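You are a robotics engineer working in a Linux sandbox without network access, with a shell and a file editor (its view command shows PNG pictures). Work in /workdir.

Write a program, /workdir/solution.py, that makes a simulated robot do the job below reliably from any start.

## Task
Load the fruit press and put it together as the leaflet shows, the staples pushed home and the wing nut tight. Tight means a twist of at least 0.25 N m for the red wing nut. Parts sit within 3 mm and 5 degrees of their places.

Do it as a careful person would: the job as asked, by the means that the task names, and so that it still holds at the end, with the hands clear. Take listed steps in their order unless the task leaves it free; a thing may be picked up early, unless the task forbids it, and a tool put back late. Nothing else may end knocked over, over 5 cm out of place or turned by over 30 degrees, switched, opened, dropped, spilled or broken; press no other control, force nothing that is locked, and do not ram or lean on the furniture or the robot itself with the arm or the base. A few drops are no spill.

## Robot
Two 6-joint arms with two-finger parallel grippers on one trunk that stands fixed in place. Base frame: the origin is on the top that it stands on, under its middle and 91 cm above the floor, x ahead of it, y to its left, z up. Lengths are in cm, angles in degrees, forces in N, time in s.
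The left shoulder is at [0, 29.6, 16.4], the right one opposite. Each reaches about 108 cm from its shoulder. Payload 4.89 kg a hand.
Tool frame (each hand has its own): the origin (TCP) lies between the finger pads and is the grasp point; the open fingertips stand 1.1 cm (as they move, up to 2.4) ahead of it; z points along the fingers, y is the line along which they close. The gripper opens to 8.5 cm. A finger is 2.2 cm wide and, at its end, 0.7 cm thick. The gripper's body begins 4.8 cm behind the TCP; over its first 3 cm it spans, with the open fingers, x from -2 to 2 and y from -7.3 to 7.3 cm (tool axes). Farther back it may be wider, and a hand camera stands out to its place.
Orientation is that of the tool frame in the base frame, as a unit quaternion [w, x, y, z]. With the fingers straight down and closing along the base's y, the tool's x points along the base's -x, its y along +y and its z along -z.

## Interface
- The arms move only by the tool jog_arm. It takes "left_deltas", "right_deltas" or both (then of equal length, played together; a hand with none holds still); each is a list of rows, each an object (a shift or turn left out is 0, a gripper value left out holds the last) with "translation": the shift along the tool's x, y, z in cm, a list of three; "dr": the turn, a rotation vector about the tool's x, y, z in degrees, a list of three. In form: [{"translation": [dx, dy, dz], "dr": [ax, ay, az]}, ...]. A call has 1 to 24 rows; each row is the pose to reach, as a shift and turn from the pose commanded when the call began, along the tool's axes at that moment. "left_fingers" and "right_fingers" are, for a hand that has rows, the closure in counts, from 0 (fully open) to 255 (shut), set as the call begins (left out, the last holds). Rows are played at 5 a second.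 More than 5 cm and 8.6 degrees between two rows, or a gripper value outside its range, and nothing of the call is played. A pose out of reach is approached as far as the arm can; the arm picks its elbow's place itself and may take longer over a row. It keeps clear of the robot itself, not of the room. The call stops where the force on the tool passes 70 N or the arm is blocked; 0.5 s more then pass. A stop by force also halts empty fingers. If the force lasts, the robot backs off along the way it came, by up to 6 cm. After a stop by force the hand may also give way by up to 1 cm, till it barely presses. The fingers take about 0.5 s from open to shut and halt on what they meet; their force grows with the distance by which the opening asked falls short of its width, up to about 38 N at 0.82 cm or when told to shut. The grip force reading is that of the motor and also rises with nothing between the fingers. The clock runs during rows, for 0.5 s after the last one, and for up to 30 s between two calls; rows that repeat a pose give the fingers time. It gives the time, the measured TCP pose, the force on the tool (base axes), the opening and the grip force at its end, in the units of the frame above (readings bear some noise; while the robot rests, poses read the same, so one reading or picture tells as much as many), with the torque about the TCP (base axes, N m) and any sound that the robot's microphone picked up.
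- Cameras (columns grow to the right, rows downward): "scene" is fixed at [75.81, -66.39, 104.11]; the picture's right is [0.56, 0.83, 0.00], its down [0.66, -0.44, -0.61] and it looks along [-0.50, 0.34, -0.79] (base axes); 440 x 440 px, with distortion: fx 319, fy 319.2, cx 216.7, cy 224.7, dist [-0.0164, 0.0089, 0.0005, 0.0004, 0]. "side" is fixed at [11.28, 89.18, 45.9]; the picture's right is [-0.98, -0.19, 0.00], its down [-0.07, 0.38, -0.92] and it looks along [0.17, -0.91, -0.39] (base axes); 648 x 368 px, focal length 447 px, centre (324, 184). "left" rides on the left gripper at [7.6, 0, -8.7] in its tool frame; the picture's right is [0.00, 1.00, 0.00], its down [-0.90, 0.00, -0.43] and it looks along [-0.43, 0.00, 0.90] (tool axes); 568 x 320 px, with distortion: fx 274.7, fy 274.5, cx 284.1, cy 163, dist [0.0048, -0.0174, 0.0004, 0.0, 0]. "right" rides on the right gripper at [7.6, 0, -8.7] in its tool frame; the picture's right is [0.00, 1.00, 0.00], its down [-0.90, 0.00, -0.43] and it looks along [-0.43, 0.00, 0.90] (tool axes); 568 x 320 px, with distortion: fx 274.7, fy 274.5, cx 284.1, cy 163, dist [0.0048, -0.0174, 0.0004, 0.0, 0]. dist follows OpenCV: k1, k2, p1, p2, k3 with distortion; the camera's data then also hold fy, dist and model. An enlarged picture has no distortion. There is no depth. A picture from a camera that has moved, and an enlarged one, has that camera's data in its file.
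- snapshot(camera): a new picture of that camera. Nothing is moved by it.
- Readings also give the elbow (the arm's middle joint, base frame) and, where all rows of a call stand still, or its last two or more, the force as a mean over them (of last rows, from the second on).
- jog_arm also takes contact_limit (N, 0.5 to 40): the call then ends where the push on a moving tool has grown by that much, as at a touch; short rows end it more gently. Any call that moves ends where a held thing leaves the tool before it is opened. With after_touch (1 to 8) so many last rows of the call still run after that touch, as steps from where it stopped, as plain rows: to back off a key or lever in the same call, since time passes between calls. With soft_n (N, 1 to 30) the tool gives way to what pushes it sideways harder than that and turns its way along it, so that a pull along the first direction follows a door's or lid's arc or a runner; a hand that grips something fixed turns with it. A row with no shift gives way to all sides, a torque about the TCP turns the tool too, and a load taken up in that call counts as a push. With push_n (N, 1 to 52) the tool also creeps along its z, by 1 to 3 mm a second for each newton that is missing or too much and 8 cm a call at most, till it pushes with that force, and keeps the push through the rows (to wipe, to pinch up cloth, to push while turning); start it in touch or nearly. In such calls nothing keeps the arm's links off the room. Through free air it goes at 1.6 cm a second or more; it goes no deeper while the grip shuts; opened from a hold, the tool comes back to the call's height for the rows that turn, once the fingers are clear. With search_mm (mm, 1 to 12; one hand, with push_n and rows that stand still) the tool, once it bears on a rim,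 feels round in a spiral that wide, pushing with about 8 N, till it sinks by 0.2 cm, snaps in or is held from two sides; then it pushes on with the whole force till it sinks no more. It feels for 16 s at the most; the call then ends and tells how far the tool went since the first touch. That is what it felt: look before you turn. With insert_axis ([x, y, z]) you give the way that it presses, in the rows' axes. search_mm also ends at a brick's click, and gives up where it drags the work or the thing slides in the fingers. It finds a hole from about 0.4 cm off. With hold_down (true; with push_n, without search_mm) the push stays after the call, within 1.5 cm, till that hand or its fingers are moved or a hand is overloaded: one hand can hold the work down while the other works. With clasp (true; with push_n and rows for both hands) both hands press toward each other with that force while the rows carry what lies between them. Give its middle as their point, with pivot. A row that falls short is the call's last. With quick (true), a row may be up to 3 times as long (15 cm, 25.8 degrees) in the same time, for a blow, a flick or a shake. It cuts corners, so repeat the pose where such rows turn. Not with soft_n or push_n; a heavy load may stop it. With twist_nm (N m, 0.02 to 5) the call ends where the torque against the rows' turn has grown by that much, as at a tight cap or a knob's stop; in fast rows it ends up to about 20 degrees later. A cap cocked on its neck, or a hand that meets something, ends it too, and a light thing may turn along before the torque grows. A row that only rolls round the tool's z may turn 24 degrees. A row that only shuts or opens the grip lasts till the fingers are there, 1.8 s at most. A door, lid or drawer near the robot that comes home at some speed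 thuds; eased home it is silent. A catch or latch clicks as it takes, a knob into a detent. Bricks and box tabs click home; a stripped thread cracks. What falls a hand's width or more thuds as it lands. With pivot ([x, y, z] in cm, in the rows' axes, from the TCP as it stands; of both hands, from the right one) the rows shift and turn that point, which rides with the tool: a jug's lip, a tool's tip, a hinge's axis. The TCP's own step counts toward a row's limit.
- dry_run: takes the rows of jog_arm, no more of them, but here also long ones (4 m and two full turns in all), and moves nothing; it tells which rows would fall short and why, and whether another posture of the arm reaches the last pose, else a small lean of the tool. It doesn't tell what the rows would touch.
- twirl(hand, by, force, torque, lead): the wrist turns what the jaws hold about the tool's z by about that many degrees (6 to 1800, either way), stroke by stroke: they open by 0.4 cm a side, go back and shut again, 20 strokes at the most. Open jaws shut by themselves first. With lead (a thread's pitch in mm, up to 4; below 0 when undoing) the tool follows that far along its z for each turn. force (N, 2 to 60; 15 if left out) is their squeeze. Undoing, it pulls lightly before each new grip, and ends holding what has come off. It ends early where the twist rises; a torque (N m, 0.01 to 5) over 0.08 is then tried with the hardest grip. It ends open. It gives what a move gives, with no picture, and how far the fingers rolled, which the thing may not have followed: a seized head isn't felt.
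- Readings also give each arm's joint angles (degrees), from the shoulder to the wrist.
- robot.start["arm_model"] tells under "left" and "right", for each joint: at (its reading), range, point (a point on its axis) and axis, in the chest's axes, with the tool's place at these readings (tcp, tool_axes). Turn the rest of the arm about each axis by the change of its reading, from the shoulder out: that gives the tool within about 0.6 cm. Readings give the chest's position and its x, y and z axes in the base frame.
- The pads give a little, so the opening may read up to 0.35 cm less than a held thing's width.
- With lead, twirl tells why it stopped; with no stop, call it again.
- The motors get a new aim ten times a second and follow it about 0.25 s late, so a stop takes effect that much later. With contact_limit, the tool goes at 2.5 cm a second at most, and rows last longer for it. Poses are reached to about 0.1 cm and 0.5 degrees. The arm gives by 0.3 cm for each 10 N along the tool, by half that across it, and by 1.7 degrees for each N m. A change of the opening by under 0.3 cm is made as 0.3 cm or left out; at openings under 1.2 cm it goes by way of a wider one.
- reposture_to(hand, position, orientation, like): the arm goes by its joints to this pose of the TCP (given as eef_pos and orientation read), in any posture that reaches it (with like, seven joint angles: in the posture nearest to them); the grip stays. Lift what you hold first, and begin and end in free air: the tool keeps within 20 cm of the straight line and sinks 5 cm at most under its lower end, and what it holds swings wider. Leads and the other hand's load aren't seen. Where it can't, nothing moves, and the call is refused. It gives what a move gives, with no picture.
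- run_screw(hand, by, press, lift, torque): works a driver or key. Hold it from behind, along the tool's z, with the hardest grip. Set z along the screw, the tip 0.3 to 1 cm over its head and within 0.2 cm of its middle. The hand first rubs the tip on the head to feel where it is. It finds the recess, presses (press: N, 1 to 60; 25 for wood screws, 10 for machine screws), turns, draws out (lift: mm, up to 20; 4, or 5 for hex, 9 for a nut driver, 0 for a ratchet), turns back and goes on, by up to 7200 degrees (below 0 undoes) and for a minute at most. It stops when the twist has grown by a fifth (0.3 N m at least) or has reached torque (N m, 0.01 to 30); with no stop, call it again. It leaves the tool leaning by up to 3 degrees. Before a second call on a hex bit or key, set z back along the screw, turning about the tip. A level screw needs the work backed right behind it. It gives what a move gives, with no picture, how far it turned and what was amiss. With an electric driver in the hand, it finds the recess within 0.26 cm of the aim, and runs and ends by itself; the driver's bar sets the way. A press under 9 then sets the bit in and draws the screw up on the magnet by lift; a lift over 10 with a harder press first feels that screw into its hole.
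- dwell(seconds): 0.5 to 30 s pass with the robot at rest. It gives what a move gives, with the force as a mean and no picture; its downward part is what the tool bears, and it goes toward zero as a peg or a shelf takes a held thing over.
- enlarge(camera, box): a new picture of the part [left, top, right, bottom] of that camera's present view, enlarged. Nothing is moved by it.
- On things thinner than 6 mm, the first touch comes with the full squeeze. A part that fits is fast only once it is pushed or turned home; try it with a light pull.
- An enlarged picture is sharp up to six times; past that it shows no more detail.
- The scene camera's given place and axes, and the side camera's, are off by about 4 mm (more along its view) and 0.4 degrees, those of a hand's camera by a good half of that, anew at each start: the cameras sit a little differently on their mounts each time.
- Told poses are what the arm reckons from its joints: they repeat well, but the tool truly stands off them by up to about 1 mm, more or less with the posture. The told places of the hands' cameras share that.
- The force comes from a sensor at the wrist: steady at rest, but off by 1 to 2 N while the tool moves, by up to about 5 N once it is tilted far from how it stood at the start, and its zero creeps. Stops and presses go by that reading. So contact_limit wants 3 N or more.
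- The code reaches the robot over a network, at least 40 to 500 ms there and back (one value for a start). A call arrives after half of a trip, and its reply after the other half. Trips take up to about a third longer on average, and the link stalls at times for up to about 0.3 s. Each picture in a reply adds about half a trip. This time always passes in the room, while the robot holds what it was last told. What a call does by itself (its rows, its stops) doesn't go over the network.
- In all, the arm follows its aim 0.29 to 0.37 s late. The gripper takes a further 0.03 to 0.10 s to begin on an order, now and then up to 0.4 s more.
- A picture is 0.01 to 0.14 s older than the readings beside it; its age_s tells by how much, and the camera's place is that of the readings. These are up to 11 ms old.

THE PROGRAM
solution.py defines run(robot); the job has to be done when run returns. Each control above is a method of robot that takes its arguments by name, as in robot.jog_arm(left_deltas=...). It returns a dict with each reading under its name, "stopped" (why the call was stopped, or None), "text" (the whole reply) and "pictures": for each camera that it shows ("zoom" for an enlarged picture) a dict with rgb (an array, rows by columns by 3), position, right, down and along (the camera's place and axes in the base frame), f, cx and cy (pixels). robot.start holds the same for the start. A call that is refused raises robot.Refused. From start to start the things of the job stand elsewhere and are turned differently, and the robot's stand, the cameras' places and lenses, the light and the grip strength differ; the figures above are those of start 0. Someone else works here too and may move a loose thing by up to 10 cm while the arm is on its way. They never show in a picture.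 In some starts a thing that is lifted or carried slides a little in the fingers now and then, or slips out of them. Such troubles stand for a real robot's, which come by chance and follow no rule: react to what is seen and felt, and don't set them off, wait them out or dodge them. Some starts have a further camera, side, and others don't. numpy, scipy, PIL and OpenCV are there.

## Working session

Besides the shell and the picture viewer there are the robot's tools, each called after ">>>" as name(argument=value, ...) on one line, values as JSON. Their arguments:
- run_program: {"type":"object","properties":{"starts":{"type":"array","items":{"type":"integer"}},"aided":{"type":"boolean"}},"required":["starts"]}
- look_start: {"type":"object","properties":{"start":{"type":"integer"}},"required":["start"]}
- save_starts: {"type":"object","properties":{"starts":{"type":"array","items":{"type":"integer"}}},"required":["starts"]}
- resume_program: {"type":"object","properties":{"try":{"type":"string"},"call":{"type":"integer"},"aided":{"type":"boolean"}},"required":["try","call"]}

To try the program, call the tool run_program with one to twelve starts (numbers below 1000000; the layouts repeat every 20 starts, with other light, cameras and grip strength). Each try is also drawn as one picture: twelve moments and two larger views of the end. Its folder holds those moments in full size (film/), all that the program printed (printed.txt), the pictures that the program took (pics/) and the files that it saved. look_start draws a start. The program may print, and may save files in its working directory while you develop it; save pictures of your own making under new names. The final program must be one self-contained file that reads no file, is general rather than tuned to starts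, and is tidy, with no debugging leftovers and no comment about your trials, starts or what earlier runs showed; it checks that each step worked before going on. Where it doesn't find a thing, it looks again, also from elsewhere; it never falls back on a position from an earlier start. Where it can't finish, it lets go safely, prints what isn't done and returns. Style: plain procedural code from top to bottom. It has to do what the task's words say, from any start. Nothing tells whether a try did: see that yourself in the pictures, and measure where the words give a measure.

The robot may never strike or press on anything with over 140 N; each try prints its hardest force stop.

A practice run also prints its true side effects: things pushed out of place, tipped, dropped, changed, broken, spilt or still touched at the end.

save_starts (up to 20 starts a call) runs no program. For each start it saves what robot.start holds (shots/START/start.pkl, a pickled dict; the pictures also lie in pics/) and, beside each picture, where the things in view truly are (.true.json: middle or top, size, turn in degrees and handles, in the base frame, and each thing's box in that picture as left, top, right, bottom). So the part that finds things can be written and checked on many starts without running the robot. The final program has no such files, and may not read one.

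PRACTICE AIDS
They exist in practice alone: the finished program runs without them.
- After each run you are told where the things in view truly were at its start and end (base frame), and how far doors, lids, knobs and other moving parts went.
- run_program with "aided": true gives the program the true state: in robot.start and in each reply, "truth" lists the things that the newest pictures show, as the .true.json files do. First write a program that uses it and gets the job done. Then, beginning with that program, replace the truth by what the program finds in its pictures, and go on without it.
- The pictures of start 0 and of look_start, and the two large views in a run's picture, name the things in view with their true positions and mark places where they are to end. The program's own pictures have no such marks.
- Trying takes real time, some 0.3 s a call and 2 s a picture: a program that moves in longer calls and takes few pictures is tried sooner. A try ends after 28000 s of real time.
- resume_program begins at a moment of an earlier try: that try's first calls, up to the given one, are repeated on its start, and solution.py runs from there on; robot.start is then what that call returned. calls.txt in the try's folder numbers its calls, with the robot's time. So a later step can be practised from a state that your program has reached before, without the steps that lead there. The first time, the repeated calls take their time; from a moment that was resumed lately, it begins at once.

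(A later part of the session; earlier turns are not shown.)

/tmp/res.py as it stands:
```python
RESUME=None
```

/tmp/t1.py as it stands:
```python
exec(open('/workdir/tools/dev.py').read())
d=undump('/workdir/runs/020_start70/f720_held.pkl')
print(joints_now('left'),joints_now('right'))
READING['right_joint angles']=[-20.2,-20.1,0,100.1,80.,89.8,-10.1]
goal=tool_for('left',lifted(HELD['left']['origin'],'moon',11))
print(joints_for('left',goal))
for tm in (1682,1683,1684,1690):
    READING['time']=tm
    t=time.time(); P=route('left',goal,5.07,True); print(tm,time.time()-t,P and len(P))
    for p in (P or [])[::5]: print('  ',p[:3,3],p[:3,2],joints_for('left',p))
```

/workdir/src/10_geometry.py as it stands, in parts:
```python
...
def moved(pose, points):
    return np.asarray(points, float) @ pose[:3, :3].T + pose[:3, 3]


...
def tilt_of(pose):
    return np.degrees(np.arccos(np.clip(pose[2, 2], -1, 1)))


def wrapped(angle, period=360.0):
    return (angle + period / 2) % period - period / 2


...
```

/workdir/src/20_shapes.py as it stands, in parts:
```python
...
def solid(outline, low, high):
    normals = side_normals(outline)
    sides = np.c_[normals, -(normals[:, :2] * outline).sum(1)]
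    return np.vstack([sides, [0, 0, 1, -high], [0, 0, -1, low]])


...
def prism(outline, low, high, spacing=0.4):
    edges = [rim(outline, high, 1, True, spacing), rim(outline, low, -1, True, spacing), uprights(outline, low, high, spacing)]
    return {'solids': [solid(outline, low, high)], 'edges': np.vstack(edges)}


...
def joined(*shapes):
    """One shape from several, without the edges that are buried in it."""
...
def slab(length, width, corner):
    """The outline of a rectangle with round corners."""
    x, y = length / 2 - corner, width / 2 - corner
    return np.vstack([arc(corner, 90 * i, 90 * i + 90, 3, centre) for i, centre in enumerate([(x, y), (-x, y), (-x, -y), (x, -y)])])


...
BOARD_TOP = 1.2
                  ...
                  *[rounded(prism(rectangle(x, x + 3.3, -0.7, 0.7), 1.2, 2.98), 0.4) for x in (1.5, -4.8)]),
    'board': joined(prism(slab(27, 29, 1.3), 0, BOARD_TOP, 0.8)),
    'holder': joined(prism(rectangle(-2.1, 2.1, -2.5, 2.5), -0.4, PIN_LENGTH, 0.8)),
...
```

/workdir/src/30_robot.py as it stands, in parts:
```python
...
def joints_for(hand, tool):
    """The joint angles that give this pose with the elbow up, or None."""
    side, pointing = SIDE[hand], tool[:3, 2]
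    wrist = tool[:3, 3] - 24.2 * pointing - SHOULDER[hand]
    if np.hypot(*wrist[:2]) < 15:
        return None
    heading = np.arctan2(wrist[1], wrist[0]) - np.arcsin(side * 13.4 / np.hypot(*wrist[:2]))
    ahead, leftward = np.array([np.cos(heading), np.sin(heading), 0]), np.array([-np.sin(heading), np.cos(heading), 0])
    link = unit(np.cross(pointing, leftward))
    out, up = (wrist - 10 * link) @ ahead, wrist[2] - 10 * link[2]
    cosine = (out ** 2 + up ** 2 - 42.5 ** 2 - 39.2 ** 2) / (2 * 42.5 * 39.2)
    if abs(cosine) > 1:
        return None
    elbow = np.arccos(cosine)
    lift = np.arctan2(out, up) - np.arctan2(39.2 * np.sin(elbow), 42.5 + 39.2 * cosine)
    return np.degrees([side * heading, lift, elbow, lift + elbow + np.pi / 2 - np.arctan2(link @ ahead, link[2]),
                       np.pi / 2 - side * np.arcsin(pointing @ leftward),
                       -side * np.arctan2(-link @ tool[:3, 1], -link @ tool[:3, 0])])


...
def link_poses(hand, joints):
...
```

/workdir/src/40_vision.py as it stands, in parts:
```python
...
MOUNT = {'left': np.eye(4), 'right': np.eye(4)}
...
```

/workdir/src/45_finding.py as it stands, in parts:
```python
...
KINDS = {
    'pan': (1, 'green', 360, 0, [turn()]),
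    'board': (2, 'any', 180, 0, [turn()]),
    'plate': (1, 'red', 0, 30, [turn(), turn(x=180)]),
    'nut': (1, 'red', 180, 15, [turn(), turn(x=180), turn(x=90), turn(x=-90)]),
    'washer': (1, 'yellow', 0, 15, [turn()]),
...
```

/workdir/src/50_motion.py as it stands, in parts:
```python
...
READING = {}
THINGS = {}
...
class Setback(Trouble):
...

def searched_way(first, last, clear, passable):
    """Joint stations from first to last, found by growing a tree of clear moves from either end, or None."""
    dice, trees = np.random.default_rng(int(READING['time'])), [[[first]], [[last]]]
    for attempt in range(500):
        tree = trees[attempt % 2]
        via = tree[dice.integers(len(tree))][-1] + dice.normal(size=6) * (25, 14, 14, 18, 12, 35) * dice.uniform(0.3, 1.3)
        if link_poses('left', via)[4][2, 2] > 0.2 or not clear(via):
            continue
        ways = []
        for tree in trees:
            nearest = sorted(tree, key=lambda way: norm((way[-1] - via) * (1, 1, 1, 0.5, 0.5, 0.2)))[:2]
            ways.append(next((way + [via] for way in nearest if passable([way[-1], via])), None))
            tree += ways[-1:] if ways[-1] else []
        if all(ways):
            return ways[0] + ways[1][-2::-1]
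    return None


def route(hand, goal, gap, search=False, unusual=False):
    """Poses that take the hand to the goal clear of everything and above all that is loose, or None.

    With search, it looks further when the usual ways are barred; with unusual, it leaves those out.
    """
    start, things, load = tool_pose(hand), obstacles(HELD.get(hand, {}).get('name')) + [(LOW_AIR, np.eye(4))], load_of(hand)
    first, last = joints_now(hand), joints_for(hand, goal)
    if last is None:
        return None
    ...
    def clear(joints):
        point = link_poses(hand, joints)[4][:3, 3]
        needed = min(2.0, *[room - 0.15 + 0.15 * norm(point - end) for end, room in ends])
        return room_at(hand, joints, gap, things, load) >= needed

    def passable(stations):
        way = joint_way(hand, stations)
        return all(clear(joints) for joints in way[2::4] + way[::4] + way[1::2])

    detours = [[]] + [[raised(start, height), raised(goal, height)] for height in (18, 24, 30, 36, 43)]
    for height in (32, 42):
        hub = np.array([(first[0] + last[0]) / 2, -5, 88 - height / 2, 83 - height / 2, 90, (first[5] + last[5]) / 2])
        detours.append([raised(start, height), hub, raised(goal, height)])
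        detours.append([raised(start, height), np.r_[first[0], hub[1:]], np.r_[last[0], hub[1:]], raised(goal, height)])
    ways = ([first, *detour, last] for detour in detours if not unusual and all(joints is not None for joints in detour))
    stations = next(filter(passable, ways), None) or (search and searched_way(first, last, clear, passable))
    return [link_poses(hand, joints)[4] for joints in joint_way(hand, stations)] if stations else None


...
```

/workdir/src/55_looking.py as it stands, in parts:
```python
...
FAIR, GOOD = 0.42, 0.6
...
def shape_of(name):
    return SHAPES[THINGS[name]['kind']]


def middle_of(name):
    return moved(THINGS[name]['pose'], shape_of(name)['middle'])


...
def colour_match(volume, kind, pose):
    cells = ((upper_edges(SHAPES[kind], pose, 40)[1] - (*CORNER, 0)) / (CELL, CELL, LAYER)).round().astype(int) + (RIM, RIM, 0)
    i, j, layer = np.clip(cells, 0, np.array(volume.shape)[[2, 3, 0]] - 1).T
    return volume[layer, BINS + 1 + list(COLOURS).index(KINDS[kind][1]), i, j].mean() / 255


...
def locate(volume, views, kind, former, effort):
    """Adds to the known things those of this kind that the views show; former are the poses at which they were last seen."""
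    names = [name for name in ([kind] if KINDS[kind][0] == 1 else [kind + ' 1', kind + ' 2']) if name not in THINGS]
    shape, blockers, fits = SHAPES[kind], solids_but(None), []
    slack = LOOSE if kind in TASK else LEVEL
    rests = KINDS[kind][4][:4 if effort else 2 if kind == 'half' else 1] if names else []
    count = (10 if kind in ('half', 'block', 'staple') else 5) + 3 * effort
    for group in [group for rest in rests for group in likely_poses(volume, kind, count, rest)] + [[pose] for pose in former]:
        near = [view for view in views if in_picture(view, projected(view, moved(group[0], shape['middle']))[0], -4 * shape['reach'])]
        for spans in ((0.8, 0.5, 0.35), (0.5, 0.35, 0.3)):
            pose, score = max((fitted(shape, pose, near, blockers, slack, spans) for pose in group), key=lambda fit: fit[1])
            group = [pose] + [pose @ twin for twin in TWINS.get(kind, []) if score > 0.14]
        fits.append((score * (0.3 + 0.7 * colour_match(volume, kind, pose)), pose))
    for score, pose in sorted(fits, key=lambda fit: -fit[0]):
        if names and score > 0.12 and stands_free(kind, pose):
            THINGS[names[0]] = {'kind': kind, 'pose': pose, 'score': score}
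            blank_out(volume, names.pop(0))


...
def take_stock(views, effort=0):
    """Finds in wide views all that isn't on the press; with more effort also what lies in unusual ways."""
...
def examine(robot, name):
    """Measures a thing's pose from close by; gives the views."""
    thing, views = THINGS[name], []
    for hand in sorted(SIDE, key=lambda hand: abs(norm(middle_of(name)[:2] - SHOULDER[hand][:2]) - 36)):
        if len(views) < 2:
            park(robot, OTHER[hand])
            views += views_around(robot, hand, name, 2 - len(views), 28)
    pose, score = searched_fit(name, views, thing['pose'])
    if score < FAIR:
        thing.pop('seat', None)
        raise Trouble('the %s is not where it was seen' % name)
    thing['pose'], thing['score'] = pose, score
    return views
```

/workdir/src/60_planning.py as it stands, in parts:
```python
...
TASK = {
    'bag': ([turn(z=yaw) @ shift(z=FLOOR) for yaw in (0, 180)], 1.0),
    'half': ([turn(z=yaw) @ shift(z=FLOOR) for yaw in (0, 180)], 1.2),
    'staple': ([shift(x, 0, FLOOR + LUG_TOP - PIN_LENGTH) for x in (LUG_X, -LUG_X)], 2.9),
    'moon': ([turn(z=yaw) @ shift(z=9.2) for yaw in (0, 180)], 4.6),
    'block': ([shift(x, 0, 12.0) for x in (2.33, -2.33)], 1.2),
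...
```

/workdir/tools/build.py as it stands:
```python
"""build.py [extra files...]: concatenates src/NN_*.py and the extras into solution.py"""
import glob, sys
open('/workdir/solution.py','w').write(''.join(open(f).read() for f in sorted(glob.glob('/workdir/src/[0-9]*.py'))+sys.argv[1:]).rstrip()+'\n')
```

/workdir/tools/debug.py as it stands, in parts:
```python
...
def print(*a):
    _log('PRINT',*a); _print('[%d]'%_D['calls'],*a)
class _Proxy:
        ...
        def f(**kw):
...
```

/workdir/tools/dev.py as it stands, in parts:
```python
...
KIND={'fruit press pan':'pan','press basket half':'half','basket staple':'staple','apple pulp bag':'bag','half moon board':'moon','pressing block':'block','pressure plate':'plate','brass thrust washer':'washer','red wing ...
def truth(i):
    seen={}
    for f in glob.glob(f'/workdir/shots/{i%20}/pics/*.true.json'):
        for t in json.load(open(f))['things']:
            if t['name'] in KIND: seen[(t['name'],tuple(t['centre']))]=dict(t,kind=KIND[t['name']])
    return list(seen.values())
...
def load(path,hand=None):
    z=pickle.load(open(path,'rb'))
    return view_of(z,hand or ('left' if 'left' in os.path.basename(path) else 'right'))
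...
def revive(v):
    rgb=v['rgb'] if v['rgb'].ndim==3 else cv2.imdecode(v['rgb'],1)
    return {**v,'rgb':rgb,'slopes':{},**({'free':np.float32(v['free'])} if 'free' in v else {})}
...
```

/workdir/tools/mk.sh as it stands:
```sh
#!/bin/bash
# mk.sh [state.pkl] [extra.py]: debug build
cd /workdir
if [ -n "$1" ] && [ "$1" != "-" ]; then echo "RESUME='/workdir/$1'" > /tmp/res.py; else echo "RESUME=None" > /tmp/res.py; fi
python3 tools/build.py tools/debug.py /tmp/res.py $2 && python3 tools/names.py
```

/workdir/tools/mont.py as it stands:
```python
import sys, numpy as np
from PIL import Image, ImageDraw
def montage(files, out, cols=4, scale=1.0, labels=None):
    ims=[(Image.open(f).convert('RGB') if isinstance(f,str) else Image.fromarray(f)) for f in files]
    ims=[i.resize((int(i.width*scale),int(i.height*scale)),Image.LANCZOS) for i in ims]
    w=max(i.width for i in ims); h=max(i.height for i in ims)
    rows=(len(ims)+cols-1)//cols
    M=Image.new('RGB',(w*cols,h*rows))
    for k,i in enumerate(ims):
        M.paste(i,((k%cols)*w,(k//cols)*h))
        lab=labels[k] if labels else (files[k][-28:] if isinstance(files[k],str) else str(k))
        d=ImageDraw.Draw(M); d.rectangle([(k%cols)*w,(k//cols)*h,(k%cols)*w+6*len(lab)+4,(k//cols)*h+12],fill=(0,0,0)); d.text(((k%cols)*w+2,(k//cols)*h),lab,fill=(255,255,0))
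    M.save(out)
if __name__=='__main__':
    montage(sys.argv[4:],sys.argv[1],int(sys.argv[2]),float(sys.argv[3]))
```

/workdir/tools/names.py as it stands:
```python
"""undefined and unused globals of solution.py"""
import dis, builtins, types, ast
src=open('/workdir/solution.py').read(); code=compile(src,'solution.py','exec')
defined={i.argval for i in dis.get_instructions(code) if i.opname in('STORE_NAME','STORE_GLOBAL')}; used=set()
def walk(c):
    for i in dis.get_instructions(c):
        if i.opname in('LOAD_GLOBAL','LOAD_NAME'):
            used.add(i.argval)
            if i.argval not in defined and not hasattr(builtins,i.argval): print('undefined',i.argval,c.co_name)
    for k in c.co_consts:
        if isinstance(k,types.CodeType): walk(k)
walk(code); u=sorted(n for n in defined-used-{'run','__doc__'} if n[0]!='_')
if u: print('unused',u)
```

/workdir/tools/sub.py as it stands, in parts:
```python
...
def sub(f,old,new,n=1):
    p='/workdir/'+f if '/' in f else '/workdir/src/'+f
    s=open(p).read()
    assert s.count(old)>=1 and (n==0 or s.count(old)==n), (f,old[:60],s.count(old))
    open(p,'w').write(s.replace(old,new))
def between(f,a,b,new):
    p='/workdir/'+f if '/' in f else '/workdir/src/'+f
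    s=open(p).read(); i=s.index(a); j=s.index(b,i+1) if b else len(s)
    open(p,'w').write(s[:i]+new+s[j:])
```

```bash
cd /workdir; cat > /tmp/e.py <<'E'
exec(open('/workdir/tools/sub.py').read())
sub('20_shapes.py',"""    'board': joined(prism(slab(27, 29, 1.3), 0, BOARD_TOP, 0.8)),""",
"""    'board': {**joined(prism(slab(27, 29, 1.3), 0, BOARD_TOP, 0.8)), 'solids': [solid(slab(27, 29, 1.3), -9, BOARD_TOP)]},""")
sub('30_robot.py',"""    return np.degrees([side * heading, lift, elbow, lift + elbow + np.pi / 2 - np.arctan2(link @ ahead, link[2]),
                       np.pi / 2 - side * np.arcsin(pointing @ leftward),
                       -side * np.arctan2(-link @ tool[:3, 1], -link @ tool[:3, 0])])""",
"""    pitch = wrapped(lift + elbow - np.arctan2(link @ ahead, link[2]), 2 * np.pi) + np.pi / 2
    return np.degrees([side * heading, lift, elbow, pitch, np.pi / 2 - side * np.arcsin(pointing @ leftward),
                       -side * np.arctan2(-link @ tool[:3, 1], -link @ tool[:3, 0])])""")
between('50_motion.py','def searched_way(','def route(','''def searched_way(hand, first, last, clear, passable):
    """Joint stations from first to last, or None: a tree of clear moves grows from either end, by the shortest detours first."""
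    dice, trees = np.random.default_rng(int(READING['time'])), [[[first]], [[last]]]
    vias = first + (last - first) * dice.uniform(-0.1, 1.1, (700, 1))
    vias += dice.normal(size=(700, 6)) * (25, 14, 14, 18, 12, 35) * dice.uniform(0.2, 1.3, (700, 1))

    def length(a, b):
        return norm((link_poses(hand, a)[4] - link_poses(hand, b)[4])[:3, 3]) + 0.2 * norm((a - b) * (1, 1, 1, 1, 1, 0.4))

    for via in sorted(vias, key=lambda via: length(first, via) + length(via, last)):
        if via[2] < 30 or link_poses(hand, via)[4][2, 2] > 0.2 or not clear(via):
            continue
        ways = []
        for tree in trees:
            nearest = sorted(tree, key=lambda way: norm((way[-1] - via) * (1, 1, 1, 0.5, 0.5, 0.2)))[:2]
            ways.append(next((way + [via] for way in sorted(nearest, key=len) if passable([way[-1], via])), None))
            tree += ways[-1:] if ways[-1] else []
        if all(ways):
            stations = ways[0] + ways[1][-2::-1]
            for i in range(len(stations) - 2, 0, -1):
                if len(stations) > 3 and passable([stations[i - 1], stations[i + 1]]):
                    del stations[i]
            return stations
    return None


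''')
sub('50_motion.py',"searched_way(first, last, clear, passable))","searched_way(hand, first, last, clear, passable))")
sub('55_looking.py',"""        fits.append((score * (0.3 + 0.7 * colour_match(volume, kind, pose)), pose))
""","""        overturned = kind in ('moon', 'plate', 'nut') and tilt_of(pose) > 90
        fits.append((score * (0.3 + 0.7 * colour_match(volume, kind, pose)) * (0.85 if overturned else 1), pose))
""")
sub('55_looking.py',"""    if score < FAIR:
        thing.pop('seat', None)""","""    if score < FAIR or moved(pose, shape_of(name)['edges'][:, :3])[:, 2].min() < -0.7:
        thing.pop('seat', None)""")
E
python3 /tmp/e.py; python3 /tmp/t1.py | head -50; cat tools/t_stock.py; cat tools/t_cover.py
```

```text
[-9.1 25.7 79.9 17.9 47.6 31.5] [  29.7    5.8  134.7  222.3   63.2 -153.7]
[ 65.48  42.98  64.41 120.85  75.98 131.49]
1682 1.6039562225341797 16
   [48.57 15.02 31.57] [-0.69 -0.71 -0.1 ] [-3.59 27.09 78.06 23.22 47.99 37.06]
   [43.59 -4.39 24.21] [-0.82 -0.36 -0.44] [21.9  33.54 69.52 47.82 49.79 62.78]
   [ 35.65 -22.78  15.57] [-0.52 -0.11 -0.85] [45.54 38.7  66.53 86.72 63.47 99.48]
   [ 22.32 -40.21  15.28] [-0.13 -0.31 -0.94] [ 65.48  42.98  64.41 120.85  75.98 131.49]
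1683 6.2933714389801025 18
   [47.68 15.48 32.16] [-0.69 -0.71 -0.11] [-4.09 25.4  79.44 23.4  48.54 33.15]
   [41.64 -1.19 25.72] [-0.78 -0.32 -0.54] [21.08 26.09 76.21 53.55 54.41 48.34]
   [ 38.17 -20.94  17.03] [-0.47 -0.16 -0.87] [43.14 35.51 69.76 90.25 64.21 89.54]
   [ 27.02 -39.09  15.14] [-0.17 -0.33 -0.93] [ 61.08  43.17  64.51 120.1   72.18 123.07]
1684 1.5356578826904297 18
   [48.11 16.05 31.95] [-0.69 -0.71 -0.1 ] [-4.61 26.29 78.8  22.77 49.08 36.3 ]
   [42.65 -0.88 24.42] [-0.81 -0.25 -0.53] [21.66 29.73 72.34 51.31 57.71 64.42]
   [ 32.94 -19.54  21.56] [-0.53 -0.04 -0.85] [46.02 32.92 66.36 77.76 65.72 90.48]
   [ 25.05 -35.98  14.66] [-0.22 -0.21 -0.95] [ 61.41  41.66  65.01 111.19  72.72 123.24]
1690 1.8707661628723145 21
   [48.26 15.97 31.35] [-0.69 -0.71 -0.11] [-4.49 26.4  79.11 24.17 49.07 37.1 ]
   [44.57 -1.32 21.63] [-0.76 -0.29 -0.58] [21.14 30.28 74.72 59.   57.25 68.24]
   [ 36.66 -21.    18.25] [-0.46 -0.15 -0.88] [44.21 33.77 70.76 90.35 64.61 96.27]
   [ 33.57 -25.96  16.59] [-0.46 -0.17 -0.87] [ 48.4   37.45  68.07  94.    62.69 108.83]
   [ 22.32 -40.21  15.28] [-0.13 -0.31 -0.94] [ 65.48  42.98  64.41 120.85  75.98 131.49]
"""t_stock.py [all] [filter]: take_stock on the saved first surveys"""
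exec(open('/workdir/tools/dev.py').read())
from multiprocessing import Pool
cv2.setNumThreads(1)
if os.path.exists('/tmp/variant2.py'): exec(open('/tmp/variant2.py').read())
def files():
    out=[]
    for r in sorted(glob.glob('/workdir/runs/*')):
        f=sorted(glob.glob(r+'/survey*.pkl'),key=lambda f:int(f.split('survey')[-1][:-4]))
        if len(f)>1 and int(f[1].split('survey')[-1][:-4])<75: out.append(f[1])
    return [f for f in out if len(sys.argv)<3 or any(x in f for x in sys.argv[2:])]
def loadsurvey(f):
    V,T,M,_=pickle.load(open(f,'rb')); THINGS.clear(); THINGS['pan']=T['pan']; MOUNT.update(M)
    return [revive(v) for v in V],truth(int(f.split('start')[1].split('/')[0]))
def one(f):
    V,T=loadsurvey(f); t0=time.time()
    take_stock(V,sys.argv[1]=='all'); out=[]; sc={}
    for t in T:
        k=t['kind']
        if k=='pan': continue
        c=[(norm(middle_of(n)-t['centre']),n) for n in THINGS if THINGS[n]['kind']==k]
        d,n=min(c) if c else (99,None)
        s=THINGS[n].get('score',0) if n else 0
        dt=abs(tilt_of(THINGS[n]['pose'])-t['tilt']) if n else 0
        if d>0.5 or dt>12 and k!='block': out.append('%s %.1f/%d(%.2f)'%(k,d,dt,s))
        else: sc[k]=min(sc.get(k,1),s)
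    return '%s %2.0fs '%(f.split('/')[-2].replace('start',''),time.time()-t0)+' '.join('%s%02d'%(k[:2],100*sc.get(k,0)) for k in list(TASK)+['leaflet'])+' B%s '%[int(100*t['score']) for t in THINGS.values() if t['kind']=='board']+' | '.join(out)
if __name__=='__main__':
    with Pool(2) as p: print('\n'.join(p.map(one,files(),1)))
"""t_cover.py first count [kinds]: plans for parts put at random places"""
exec(open('/workdir/tools/t_plan.py').read().split("def one(f):\n    stock")[0])
ALL=[t for i in range(20) for t in truth(i)]
STOCKS=sorted(glob.glob('/tmp/stock_*'))
def scene(seed,kinds):
    dice=np.random.default_rng(seed)
    T=pickle.load(open(STOCKS[dice.integers(len(STOCKS))],'rb')); THINGS.clear(); THINGS.update(T); READING.update(tried=[],barred=[],time=0)
    K=kinds[seed%len(kinds)]; pan=THINGS['pan']['pose']
    for kind in TASK:
        names=[n for n in THINGS if THINGS[n]['kind']==kind]
        if kind==K: break
        for i,n in enumerate(names): THINGS[n].update(pose=pan@TASK[kind][0][i],seat=i)
    name=names[0]; shape=SHAPES[K]; P=[t['centre'] for t in ALL if t['kind']==K]
    if len(names)>1 and dice.random()<0.5: THINGS[names[1]].update(pose=pan@TASK[K][0][0],seat=0)
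    boards=[(SHAPES['board'],t['pose']) for t in THINGS.values() if t['kind']=='board']
    while True:
        c=np.array(P[dice.integers(len(P))][:2])+dice.normal(size=2)*(3 if K not in('nut',) else 6)
        rest=turn(x=-90) if K=='half' and dice.random()<0.2 else turn(y=90) if K=='block' and dice.random()<0.15 else turn()
        yaw=dice.uniform(0,360); best=None
        if min(norm(c-s[:2]) for s in SHOULDER.values())<13.5 or c[0]<8: continue
        if seed>=1000 and min(norm(c-s[:2]) for s in SHOULDER.values())>18.5: continue
        for lean in [(0,0)]+[xy for a in (8,16,24) for xy in arc(a,count=8)]:
            p=shift(*c)@turn(*lean)@turn(z=yaw)@rest@shift(*-shape['middle']); pts=moved(p,shape['edges'][:,:3])
            floor=np.zeros(len(pts))
            for s,b in boards: floor[depth_outside(s['solids'][0][:-2],moved(inv(b),pts))<0]=BOARD_TOP
            p=shift(z=(floor-pts[:,2]).max())@p; z=moved(p,shape['middle'])[2]
            if not best or z<best[0]-0.02: best=z,p
        pose=best[1]; others=[(shape_of(n),t['pose']) for n,t in THINGS.items() if n!=name and t['kind']!='board']+[(POLE,np.eye(4))]
        gap=distance_between(shape,pose,others,9); pts=moved(pose,shape['edges'][:,:3])
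        if gap>1.0 and distance_between(shape,pose,[(COLLAR,shift(*s[:2])) for s in SHOULDER.values()])>0 and min(norm(pts[:,:2]-s[:2],axis=1).min() for s in SHOULDER.values())>7.7: break
    THINGS[name]['pose']=pose
    return name,gap
def one(a):
    name,gap=scene(*a); how,seat,goal,dt,move=plan(name); p=THINGS[name]['pose']
    return how.split('(')[0],'%d %s %s yaw %.0f tilt %.0f gap %.1f %s %s %.0fs'%(a[0],name,middle_of(name),yaw_of(p),tilt_of(p),gap,how,'room %.1f'%move.get('room',9) if move else '',dt),move and move.get('room',9)
if __name__=='__main__':
    import collections
    kinds=sys.argv[3:] or ['bag','moon','block','half','plate','moon','block','bag','nut']; C=collections.Counter()
    seeds=[int(x) for x in sys.argv[1].split(',')] if ',' in sys.argv[1] else range(int(sys.argv[1]),int(sys.argv[1])+int(sys.argv[2]))
    with Pool(2) as p:
        for how,text,room in p.imap(one,[(s,kinds) for s in seeds]):
            C[text.split()[1],how]+=1
            if how=='NONE' or room<1.0 or ',' in sys.argv[1]: print(text,flush=True)
    print(sorted(C.items()))
```

```bash
cd /workdir; cat > tools/t_later.py <<'E'
"""t_later.py filters...: take_stock with effort on saved surveys; lists what is missing or differs from any known truth"""
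exec(open('/workdir/tools/dev.py').read())
from multiprocessing import Pool
cv2.setNumThreads(1)
def one(f):
    V,T,M,TR=pickle.load(open(f,'rb')); THINGS.clear(); THINGS.update(T); MOUNT.update(M); V=[revive(v) for v in V]
    known=truth(int(f.split('start')[1].split('/')[0]))+[dict(t,kind=KIND.get(t['name'])) for t in TR]
    t0=time.time(); take_stock(V,1); out=[]
    for k in TASK:
        names=[n for n in THINGS if THINGS[n]['kind']==k]
        if len(names)<KINDS[k][0]: out.append('missing '+k)
        for n in names:
            if 'seat' in THINGS[n]: continue
            d,t=min([(norm(middle_of(n)-t['centre']),t) for t in known if t['kind']==k],key=lambda x:x[0])
            if d>0.5: out.append('%s d%.1f %s tilt %.0f (%.2f)'%(n,d,middle_of(n),tilt_of(THINGS[n]['pose']),THINGS[n]['score']))
    return '%s %.0fs '%(f[14:],time.time()-t0)+' | '.join(out)
F=[f for f in sorted(glob.glob('/workdir/runs/*/survey*.pkl')) if any(x in f for x in sys.argv[1:]) and int(f.split('survey')[-1][:-4])>50]
with Pool(2) as p:
    for l in p.imap(one,F): print(l,flush=True)
E
time python3 tools/t_later.py 020_start28/survey5 020_start28/survey8 020_start28/survey6 020_start70/survey5 020_start70/survey1 020_start70/survey7 020_start4 020_start33 020_start52
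```

```text
020_start28/survey529.pkl 31s 
020_start28/survey63.pkl 54s half 2 d1.4 [52.43 25.77  5.6 ] tilt 33 (0.32)
020_start28/survey632.pkl 33s 
020_start28/survey829.pkl 26s 
020_start28/survey881.pkl 22s 
020_start33/survey67.pkl 52s 
020_start40/survey64.pkl 50s 
020_start42/survey71.pkl 50s 
020_start43/survey64.pkl 52s 
020_start44/survey62.pkl 54s 
020_start44/survey775.pkl 25s 
020_start52/survey63.pkl 56s 
020_start70/survey167.pkl 55s 
020_start70/survey564.pkl 34s 
020_start70/survey768.pkl 34s moon 2 d39.7 [27.04 37.32  3.74] tilt 106 (0.13)
real	5m26.389s
user	10m24.208s
sys	0m1.634s
```

```bash
cd /workdir; tools/mk.sh -
```

```text
(no output)
```

>>> run_program(starts=[90,68,35,57,61,36,27,51], aided=true)

```text
start 90: the program ran to its end; ended at 1684 s after 851 calls; force stops 0; side effects: none; picture: runs/021_start90/film.png
truly, at the start (base frame, cm): fruit press pan middle [32.5, -1.7, 9.5], turned -92.0 degrees; press basket half middle [43.7, 33.5, 5.5], turned -81.0 degrees; basket staple middle [23.6, 34.7, 4.0], turned -81.0 degrees; apple pulp bag middle [44.7, -20.6, 3.8], turned -77.0 degrees; half moon board middle [33.3, -22.9, 2.6], turned -50.0 degrees; pressing block middle [32.5, 48.4, 1.1], turned 18.0 degrees; press basket half middle [33.3, 31.8, 5.5], turned -81.0 degrees; basket staple middle [22.8, 39.6, 4.0], turned -81.0 degrees; apple pulp bag middle [16.2, -20.7, 2.6], turned -153.0 degrees; half moon board middle [23.1, -41.1, 2.6], turned -114.0 degrees; pressing block middle [41.9, 20.1, 2.4], turned 89.0 degrees; pressure plate middle [42.7, -47.7, 1.9], turned -175.0 degrees; brass thrust washer middle [34.4, -41.8, 2.2], turned -91.0 degrees; red wing nut middle [34.5, -35.0,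 2.7], turned -1.0 degrees; fruit press leaflet middle [63.0, -1.5, 13.3], turned -90.0 degrees; dark press board middle [36.0, -31.4, 1.6], turned -91.0 degrees
truly, at the end (base frame, cm): fruit press pan middle [32.5, -1.7, 9.5], turned -92.0 degrees; press basket half middle [30.1, -1.6, 8.3], turned 87.0 degrees; basket staple middle [33.2, -9.9, 11.7], turned -92.0 degrees; apple pulp bag middle [30.4, -1.5, 6.6], turned 87.0 degrees; half moon board middle [30.3, -1.6, 10.6], turned 87.0 degrees; pressing block middle [33.6, -4.0, 13.2], turned 88.0 degrees; press basket half middle [37.3, -2.0, 8.3], turned -93.0 degrees; basket staple middle [34.2, 6.4, 11.7], turned 88.0 degrees; half moon board middle [37.2, -1.9, 10.6], turned -92.0 degrees; pressing block middle [33.8, 0.6, 13.2], turned -93.0 degrees; pressure plate middle [33.8, -1.7, 15.6], turned 100.0 degrees; brass thrust washer middle [33.7, -1.7, 17.0], turned -151.0 degrees; red wing nut middle [33.7, -1.7, 18.7], turned -11.0 degrees
truly, parts that move: island near top drawer slides from 0 (shut) to 482 (open) mm: 0 at the start, 0 to 0 on the way, 0 at the end
[475] the block 1 lies on another side than it seemed
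[851] the press is put together

start 68: the program ran to its end; ended at 1873 s after 885 calls; force stops 0; side effects: none; picture: runs/021_start68/film.png
truly, at the start (base frame, cm): fruit press pan middle [37.0, -0.5, 9.5], turned -89.0 degrees; press basket half middle [53.8, 25.5, 5.3], turned -180.0 degrees; basket staple middle [24.6, 32.4, 4.0], turned -92.0 degrees; apple pulp bag middle [45.4, -24.5, 3.8], turned -90.0 degrees; half moon board middle [30.0, -23.0, 2.6], turned -137.0 degrees; pressing block middle [14.2, 7.7, 1.2], turned 1.0 degrees; press basket half middle [33.6, 27.6, 5.5], turned -92.0 degrees; basket staple middle [24.8, 37.4, 4.0], turned -92.0 degrees; apple pulp bag middle [22.2, -43.7, 3.8], turned -20.0 degrees; half moon board middle [14.2, -20.0, 1.4], turned 106.0 degrees; pressing block middle [17.4, 21.2, 2.0], turned -123.0 degrees; pressure plate middle [46.3, -37.0, 2.4], turned -80.0 degrees; brass thrust washer middle [33.5, -41.9, 2.2], turned -90.0 degrees; red wing nut middle [33.5, -35.1, 2.7], turned 0.0 degrees; fruit press leaflet middle [62.0, -0.1, 13.3], turned -88.0 degrees; tulip bunch middle [101.1, -1.5, 21.7], turned -90.0 degrees
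truly, at the end (base frame, cm): fruit press pan middle [37.0, -0.5, 9.5], turned -89.0 degrees; press basket half middle [34.6, -0.6, 8.3], turned 91.0 degrees; basket staple middle [38.2, 7.6, 11.7], turned 92.0 degrees; apple pulp bag middle [34.9, -0.6, 6.6], turned 91.0 degrees; half moon board middle [34.8, -0.4, 10.6], turned 91.0 degrees; pressing block middle [38.1, 1.9, 13.2], turned -88.0 degrees; press basket half middle [41.9, -0.5, 8.3], turned -89.0 degrees; basket staple middle [38.5, -8.6, 11.7], turned 91.0 degrees; apple pulp bag middle [41.6, -0.4, 6.6], turned -89.0 degrees; half moon board middle [41.6, -0.4, 10.6], turned -88.0 degrees; pressing block middle [38.3, -2.7, 13.2], turned 92.0 degrees; pressure plate middle [38.2, -0.4, 15.6], turned -139.0 degrees; brass thrust washer middle [38.2, -0.5, 17.0], turned -156.0 degrees; red wing nut middle [38.2, -0.5, 18.7], turned -23.0 degrees
[79] the right hand was stopped on its way to the bag 1
[167] the bag 1 does not sit well
[885] the press is put together

start 35: the program ran to its end; ended at 1740 s after 804 calls; force stops 0; side effects: none; picture: runs/021_start35/film.png
truly, at the start (base frame, cm): fruit press pan middle [35.0, -1.5, 9.5], turned -90.0 degrees; press basket half middle [49.9, 32.8, 5.1], turned -151.0 degrees; basket staple middle [26.3, 33.5, 4.0], turned -88.0 degrees; apple pulp bag middle [45.4, -24.5, 3.8], turned -90.0 degrees; half moon board middle [29.2, -19.7, 2.6], turned -95.0 degrees; pressing block middle [44.3, 16.3, 2.4], turned -16.0 degrees; press basket half middle [35.5, 29.4, 5.5], turned -88.0 degrees; basket staple middle [26.1, 38.5, 4.0], turned -88.0 degrees; apple pulp bag middle [46.2, -39.2, 3.8], turned 40.0 degrees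; half moon board middle [12.8, -25.6, 1.4], turned 138.0 degrees; pressing block middle [19.5, 26.6, 2.0], turned 117.0 degrees; pressure plate middle [19.7, -39.2, 2.2], turned 110.0 degrees; brass thrust washer middle [33.5, -41.9, 2.2], turned -90.0 degrees; red wing nut middle [33.5, -35.1, 2.7], turned 0.0 degrees; fruit press leaflet middle [64.0, -5.2, 13.3], turned -92.0 degrees; dark press board middle [35.0, -31.5, 1.6], turned -90.0 degrees
truly, at the end (base frame, cm): fruit press pan middle [35.0, -1.5, 9.5], turned -90.0 degrees; press basket half middle [32.6, -1.5, 8.3], turned 89.0 degrees; basket staple middle [36.2, 6.7, 11.7], turned -89.0 degrees; apple pulp bag middle [39.6, -1.5, 6.6], turned -90.0 degrees; half moon board middle [32.7, -1.5, 10.6], turned 90.0 degrees; pressing block middle [36.1, 0.8, 13.2], turned 90.0 degrees; press basket half middle [39.8, -1.5, 8.3], turned -91.0 degrees; basket staple middle [36.1, -9.7, 11.7], turned -90.0 degrees; apple pulp bag middle [32.8, -1.5, 6.6], turned 90.0 degrees; half moon board middle [39.6, -1.5, 10.6], turned -90.0 degrees; pressing block middle [36.2, -3.7, 13.2], turned -89.0 degrees; pressure plate middle [36.1, -1.5, 15.6], turned -161.0 degrees; brass thrust washer middle [36.1, -1.4, 17.0], turned 58.0 degrees; red wing nut middle [36.2, -1.5, 18.7], turned -115.0 degrees
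truly, parts that move: island near top drawer slides from 0 (shut) to 482 (open) mm: 0 at the start, 0 to 0 on the way, 0 at the end
[804] the press is put together

start 57: the program ran to its end; ended at 2155 s after 982 calls; force stops 0; side effects: none; picture: runs/021_start57/film.png
truly, at the start (base frame, cm): fruit press pan middle [31.7, -3.4, 9.5], turned -89.0 degrees; press basket half middle [54.5, 27.8, 4.3], turned 134.0 degrees; basket staple middle [24.8, 29.0, 4.0], turned -84.0 degrees; apple pulp bag middle [47.1, -24.5, 3.8], turned -89.0 degrees; half moon board middle [28.0, -24.8, 2.6], turned 126.0 degrees; pressing block middle [12.6, 4.2, 1.2], turned 99.0 degrees; press basket half middle [34.4, 25.5, 5.5], turned -84.0 degrees; basket staple middle [24.3, 34.0, 4.0], turned -84.0 degrees; apple pulp bag middle [38.6, -24.5, 3.8], turned -89.0 degrees; half moon board middle [15.9, -30.8, 1.4], turned 83.0 degrees; pressing block middle [13.5, 16.7, 1.2], turned -4.0 degrees; pressure plate middle [53.1, -38.9, 2.0], turned -77.0 degrees; brass thrust washer middle [35.3, -42.0, 2.2], turned -90.0 degrees; red wing nut middle [35.3, -35.2, 2.7], turned 0.0 degrees; fruit press leaflet middle [64.0, -2.1, 13.3], turned -87.0 degrees; tulip bunch middle [101.1, -1.5, 21.7], turned -90.0 degrees
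truly, at the end (base frame, cm): fruit press pan middle [31.7, -3.4, 9.5], turned -89.0 degrees; press basket half middle [36.4, -3.4, 8.3], turned -89.0 degrees; basket staple middle [32.8, 4.7, 11.7], turned 89.0 degrees; apple pulp bag middle [36.3, -3.4, 6.6], turned -91.0 degrees; half moon board middle [29.4, -3.4, 10.6], turned 91.0 degrees; pressing block middle [32.9, -1.1, 13.2], turned -89.0 degrees; press basket half middle [29.3, -3.4, 8.3], turned 90.0 degrees; basket staple middle [33.0, -11.6, 11.7], turned 89.0 degrees; apple pulp bag middle [29.5, -3.4, 6.6], turned 91.0 degrees; half moon board middle [36.3, -3.3, 10.6], turned -90.0 degrees; pressing block middle [32.9, -5.7, 13.2], turned 91.0 degrees; pressure plate middle [32.9, -3.3, 15.6], turned -179.0 degrees; brass thrust washer middle [32.8, -3.4, 17.0], turned -176.0 degrees; red wing nut middle [32.9, -3.4, 18.7], turned -122.0 degrees
[69] the bag 1 has been moved
[113] there is no way to take the bag 1
[215] the bag 1 has turned too far in the fingers
[770] the right hand was stopped lifting the nut
[982] the press is put together

start 61: the program ran to its end; ended at 1591 s after 867 calls; force stops 1, the hardest at 77 N; side effects: none; picture: runs/021_start61/film.png
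truly, at the start (base frame, cm): fruit press pan middle [37.7, 0.3, 9.5], turned -89.0 degrees; press basket half middle [51.5, 34.4, 5.1], turned -123.0 degrees; basket staple middle [25.4, 34.9, 4.0], turned -92.0 degrees; apple pulp bag middle [15.7, -8.5, 2.6], turned 50.0 degrees; half moon board middle [42.8, -19.6, 2.6], turned -154.0 degrees; pressing block middle [46.9, 18.7, 2.4], turned -10.0 degrees; press basket half middle [34.4, 30.1, 5.5], turned -92.0 degrees; basket staple middle [25.6, 39.9, 4.0], turned -92.0 degrees; apple pulp bag middle [38.8, -49.9, 2.6], turned 179.0 degrees; half moon board middle [14.3, -25.0, 1.4], turned -87.0 degrees; pressing block middle [22.9, 19.4, 2.4], turned 34.0 degrees; pressure plate middle [21.7, -41.3, 2.4], turned 179.0 degrees; brass thrust washer middle [33.0, -41.9, 2.2], turned -92.0 degrees; red wing nut middle [33.2, -35.1, 2.7], turned -2.0 degrees; fruit press leaflet middle [62.7, -0.1, 13.3], turned -93.0 degrees; dark press board middle [34.9, -31.5, 1.6], turned -92.0 degrees
truly, at the end (base frame, cm): fruit press pan middle [37.7, 0.3, 9.5], turned -89.0 degrees; press basket half middle [42.6, 0.4, 8.3], turned -90.0 degrees; basket staple middle [38.9, 8.5, 11.7], turned 92.0 degrees; apple pulp bag middle [42.2, 0.3, 6.6], turned -88.0 degrees; half moon board middle [35.5, 0.5, 10.6], turned 91.0 degrees; pressing block middle [38.9, 2.6, 13.2], turned 91.0 degrees; press basket half middle [35.4, 0.3, 8.3], turned 91.0 degrees; basket staple middle [39.1, -7.7, 11.7], turned -89.0 degrees; apple pulp bag middle [35.6, 0.3, 6.6], turned 91.0 degrees; half moon board middle [42.3, 0.5, 10.6], turned -89.0 degrees; pressing block middle [39.0, -2.0, 13.2], turned 91.0 degrees; pressure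 plate middle [38.9, 0.4, 15.6], turned -87.0 degrees; brass thrust washer middle [38.9, 0.3, 17.0], turned -100.0 degrees; red wing nut middle [39.0, 0.3, 18.7], turned -27.0 degrees
[609] stopped in row 7 (left hand): the force on the tool passed its limit at 77 N (the readings are from after the stop); the commanded pose is now the measured one
[614] the washer has been moved
[614] there is no clear way for the right arm
[867] the press is put together

start 36: the program ran to its end; ended at 1473 s after 795 calls; force stops 0; side effects: none; picture: runs/021_start36/film.png
truly, at the start (base frame, cm): fruit press pan middle [37.5, -1.6, 9.5], turned -88.0 degrees; press basket half middle [50.4, 33.5, 5.5], turned -54.0 degrees; basket staple middle [26.8, 31.4, 4.0], turned -89.0 degrees; apple pulp bag middle [14.8, -14.9, 2.6], turned 61.0 degrees; half moon board middle [25.3, -24.8, 2.6], turned -91.0 degrees; pressing block middle [15.9, 28.9, 1.2], turned 9.0 degrees; press basket half middle [36.0, 27.0, 5.5], turned -89.0 degrees; basket staple middle [26.7, 36.4, 4.0], turned -89.0 degrees; apple pulp bag middle [38.2, -19.9, 3.8], turned 26.0 degrees; half moon board middle [24.4, -39.5, 2.6], turned 88.0 degrees; pressing block middle [14.3, 13.8, 1.2], turned 84.0 degrees; pressure plate middle [52.4, -40.3, 1.9], turned 30.0 degrees; brass thrust washer middle [33.7, -42.1, 2.2], turned -91.0 degrees; red wing nut middle [33.7, -35.3, 2.7], turned -1.0 degrees; fruit press leaflet middle [63.0, -1.5, 13.3], turned -90.0 degrees; dark press board middle [35.3, -31.7, 1.6], turned -91.0 degrees
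truly, at the end (base frame, cm): fruit press pan middle [37.5, -1.6, 9.5], turned -88.0 degrees; press basket half middle [42.3, -1.4, 8.3], turned -88.0 degrees; basket staple middle [38.9, -9.7, 11.7], turned -87.0 degrees; apple pulp bag middle [42.1, -1.5, 6.6], turned -88.0 degrees; half moon board middle [42.1, -1.4, 10.6], turned -88.0 degrees; pressing block middle [38.5, 0.6, 13.2], turned 92.0 degrees; press basket half middle [35.1, -1.7, 8.3], turned 91.0 degrees; basket staple middle [38.4, 6.5, 11.7], turned -89.0 degrees; apple pulp bag middle [35.3, -1.7, 6.6], turned 92.0 degrees; half moon board middle [35.3, -1.7, 10.6], turned 92.0 degrees; pressing block middle [38.7, -4.0, 13.2], turned -88.0 degrees; pressure plate middle [38.6, -1.6, 15.6], turned -46.0 degrees; brass thrust washer middle [38.6, -1.6, 17.0], turned 171.0 degrees; red wing nut middle [38.7, -1.6, 18.7], turned 26.0 degrees
[795] the press is put together

start 27: the program ran to its end; ended at 3061 s after 1251 calls; force stops 0; side effects: none; picture: runs/021_start27/film.png
truly, at the start (base frame, cm): fruit press pan middle [32.3, -3.6, 9.5], turned -95.0 degrees; press basket half middle [47.9, 28.5, 5.5], turned 90.0 degrees; basket staple middle [25.4, 31.6, 4.0], turned -88.0 degrees; apple pulp bag middle [12.6, -11.2, 2.6], turned 123.0 degrees; half moon board middle [44.1, -26.4, 2.6], turned 76.0 degrees; pressing block middle [16.0, 12.6, 1.2], turned 9.0 degrees; press basket half middle [34.6, 27.4, 5.5], turned -88.0 degrees; basket staple middle [25.2, 36.6, 4.0], turned -88.0 degrees; apple pulp bag middle [26.8, -48.8, 2.6], turned 6.0 degrees; half moon board middle [13.7, -26.9, 1.4], turned 174.0 degrees; pressing block middle [18.5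, 26.3, 2.0], turned -67.0 degrees; pressure plate middle [45.5, -46.7, 2.1], turned 142.0 degrees; brass thrust washer middle [33.5, -41.9, 2.2], turned -90.0 degrees; red wing nut middle [33.5, -35.1, 2.7], turned 0.0 degrees; fruit press leaflet middle [64.0, -3.3, 13.3], turned -91.0 degrees; dark press board middle [35.0, -31.5, 1.6], turned -90.0 degrees
truly, at the end (base frame, cm): fruit press pan middle [32.3, -3.6, 9.5], turned -95.0 degrees; press basket half middle [29.9, -3.5, 8.3], turned 85.0 degrees; basket staple middle [32.9, -11.8, 11.7], turned 85.0 degrees; apple pulp bag middle [36.8, -4.1, 6.6], turned -95.0 degrees; half moon board middle [30.1, -3.4, 10.6], turned 85.0 degrees; pressing block middle [33.4, -5.9, 13.2], turned 85.0 degrees; press basket half middle [37.1, -4.0, 8.3], turned -94.0 degrees; basket staple middle [34.2, 4.4, 11.7], turned -95.0 degrees; apple pulp bag middle [30.2, -3.5, 6.6], turned 86.0 degrees; half moon board middle [36.9, -4.0, 10.6], turned -95.0 degrees; pressing block middle [33.8, -1.4, 13.2], turned 85.0 degrees; pressure plate middle [33.6, -3.7, 15.6], turned 53.0 degrees; brass thrust washer middle [33.5, -3.7, 17.0], turned -95.0 degrees; red wing nut middle [33.5, -3.7, 18.7], turned 26.0 degrees
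truly, parts that move: island near top drawer slides from 0 (shut) to 482 (open) mm: 0 at the start, 0 to 0 on the way, 0 at the end
[417] stopped in row 6 (left hand): the held thing left the tool; the commanded pose is now the measured one
[474] there is no way to take the moon 2
[523] there is no way to take the moon 2
[580] there is no way to take the moon 2
[635] there is no way to take the moon 2
[688] there is no way to take the moon 2
[744] there is no way to take the moon 2
[814] stopped in row 15 (right hand): the held thing left the tool; the commanded pose is now the measured one
[1251] the press is put together

start 51: the program ran to its end; ended at 1724 s after 808 calls; force stops 0; side effects: none; picture: runs/021_start51/film.png
truly, at the start (base frame, cm): fruit press pan middle [32.9, 0.7, 9.5], turned -94.0 degrees; press basket half middle [50.9, 34.4, 5.1], turned 26.0 degrees; basket staple middle [23.3, 34.4, 4.0], turned -83.0 degrees; apple pulp bag middle [44.7, -33.4, 3.8], turned -83.0 degrees; half moon board middle [24.4, -22.2, 2.6], turned 66.0 degrees; pressing block middle [22.4, 31.1, 2.4], turned -81.0 degrees; press basket half middle [32.9, 31.2, 5.5], turned -83.0 degrees; basket staple middle [22.6, 39.4, 4.0], turned -83.0 degrees; apple pulp bag middle [39.9, -18.6, 3.8], turned 160.0 degrees; half moon board middle [15.1, -30.3, 1.4], turned 92.0 degrees; pressing block middle [16.1, -1.8, 1.2], turned 172.0 degrees; pressure plate middle [55.1, -29.2, 1.2], turned -166.0 degrees; brass thrust washer middle [33.5, -41.9, 2.2], turned -90.0 degrees; red wing nut middle [33.5, -35.1, 2.7], turned 0.0 degrees; beech press board middle [33.8, 31.3, 1.9], turned -83.0 degrees; dark press board middle [35.0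, -31.5, 1.6], turned -90.0 degrees
truly, at the end (base frame, cm): fruit press pan middle [32.9, 0.7, 9.5], turned -95.0 degrees; press basket half middle [37.7, 0.3, 8.3], turned -94.0 degrees; basket staple middle [34.7, 8.7, 11.7], turned 85.0 degrees; apple pulp bag middle [37.5, 0.4, 6.6], turned -94.0 degrees; half moon board middle [37.5, 0.3, 10.6], turned -95.0 degrees; pressing block middle [34.3, 2.8, 13.2], turned -94.0 degrees; press basket half middle [30.6, 0.9, 8.3], turned 86.0 degrees; basket staple middle [33.6, -7.6, 11.7], turned 85.0 degrees; apple pulp bag middle [30.7, 0.9, 6.6], turned 85.0 degrees; half moon board middle [30.8, 0.9, 10.6], turned 85.0 degrees; pressing block middle [34.0, -1.7, 13.2], turned -94.0 degrees; pressure plate middle [34.1, 0.6, 15.6], turned 104.0 degrees; brass thrust washer middle [34.2, 0.6, 17.0], turned 26.0 degrees; red wing nut middle [34.1, 0.6, 18.7], turned -121.0 degrees
[808] the press is put together
```

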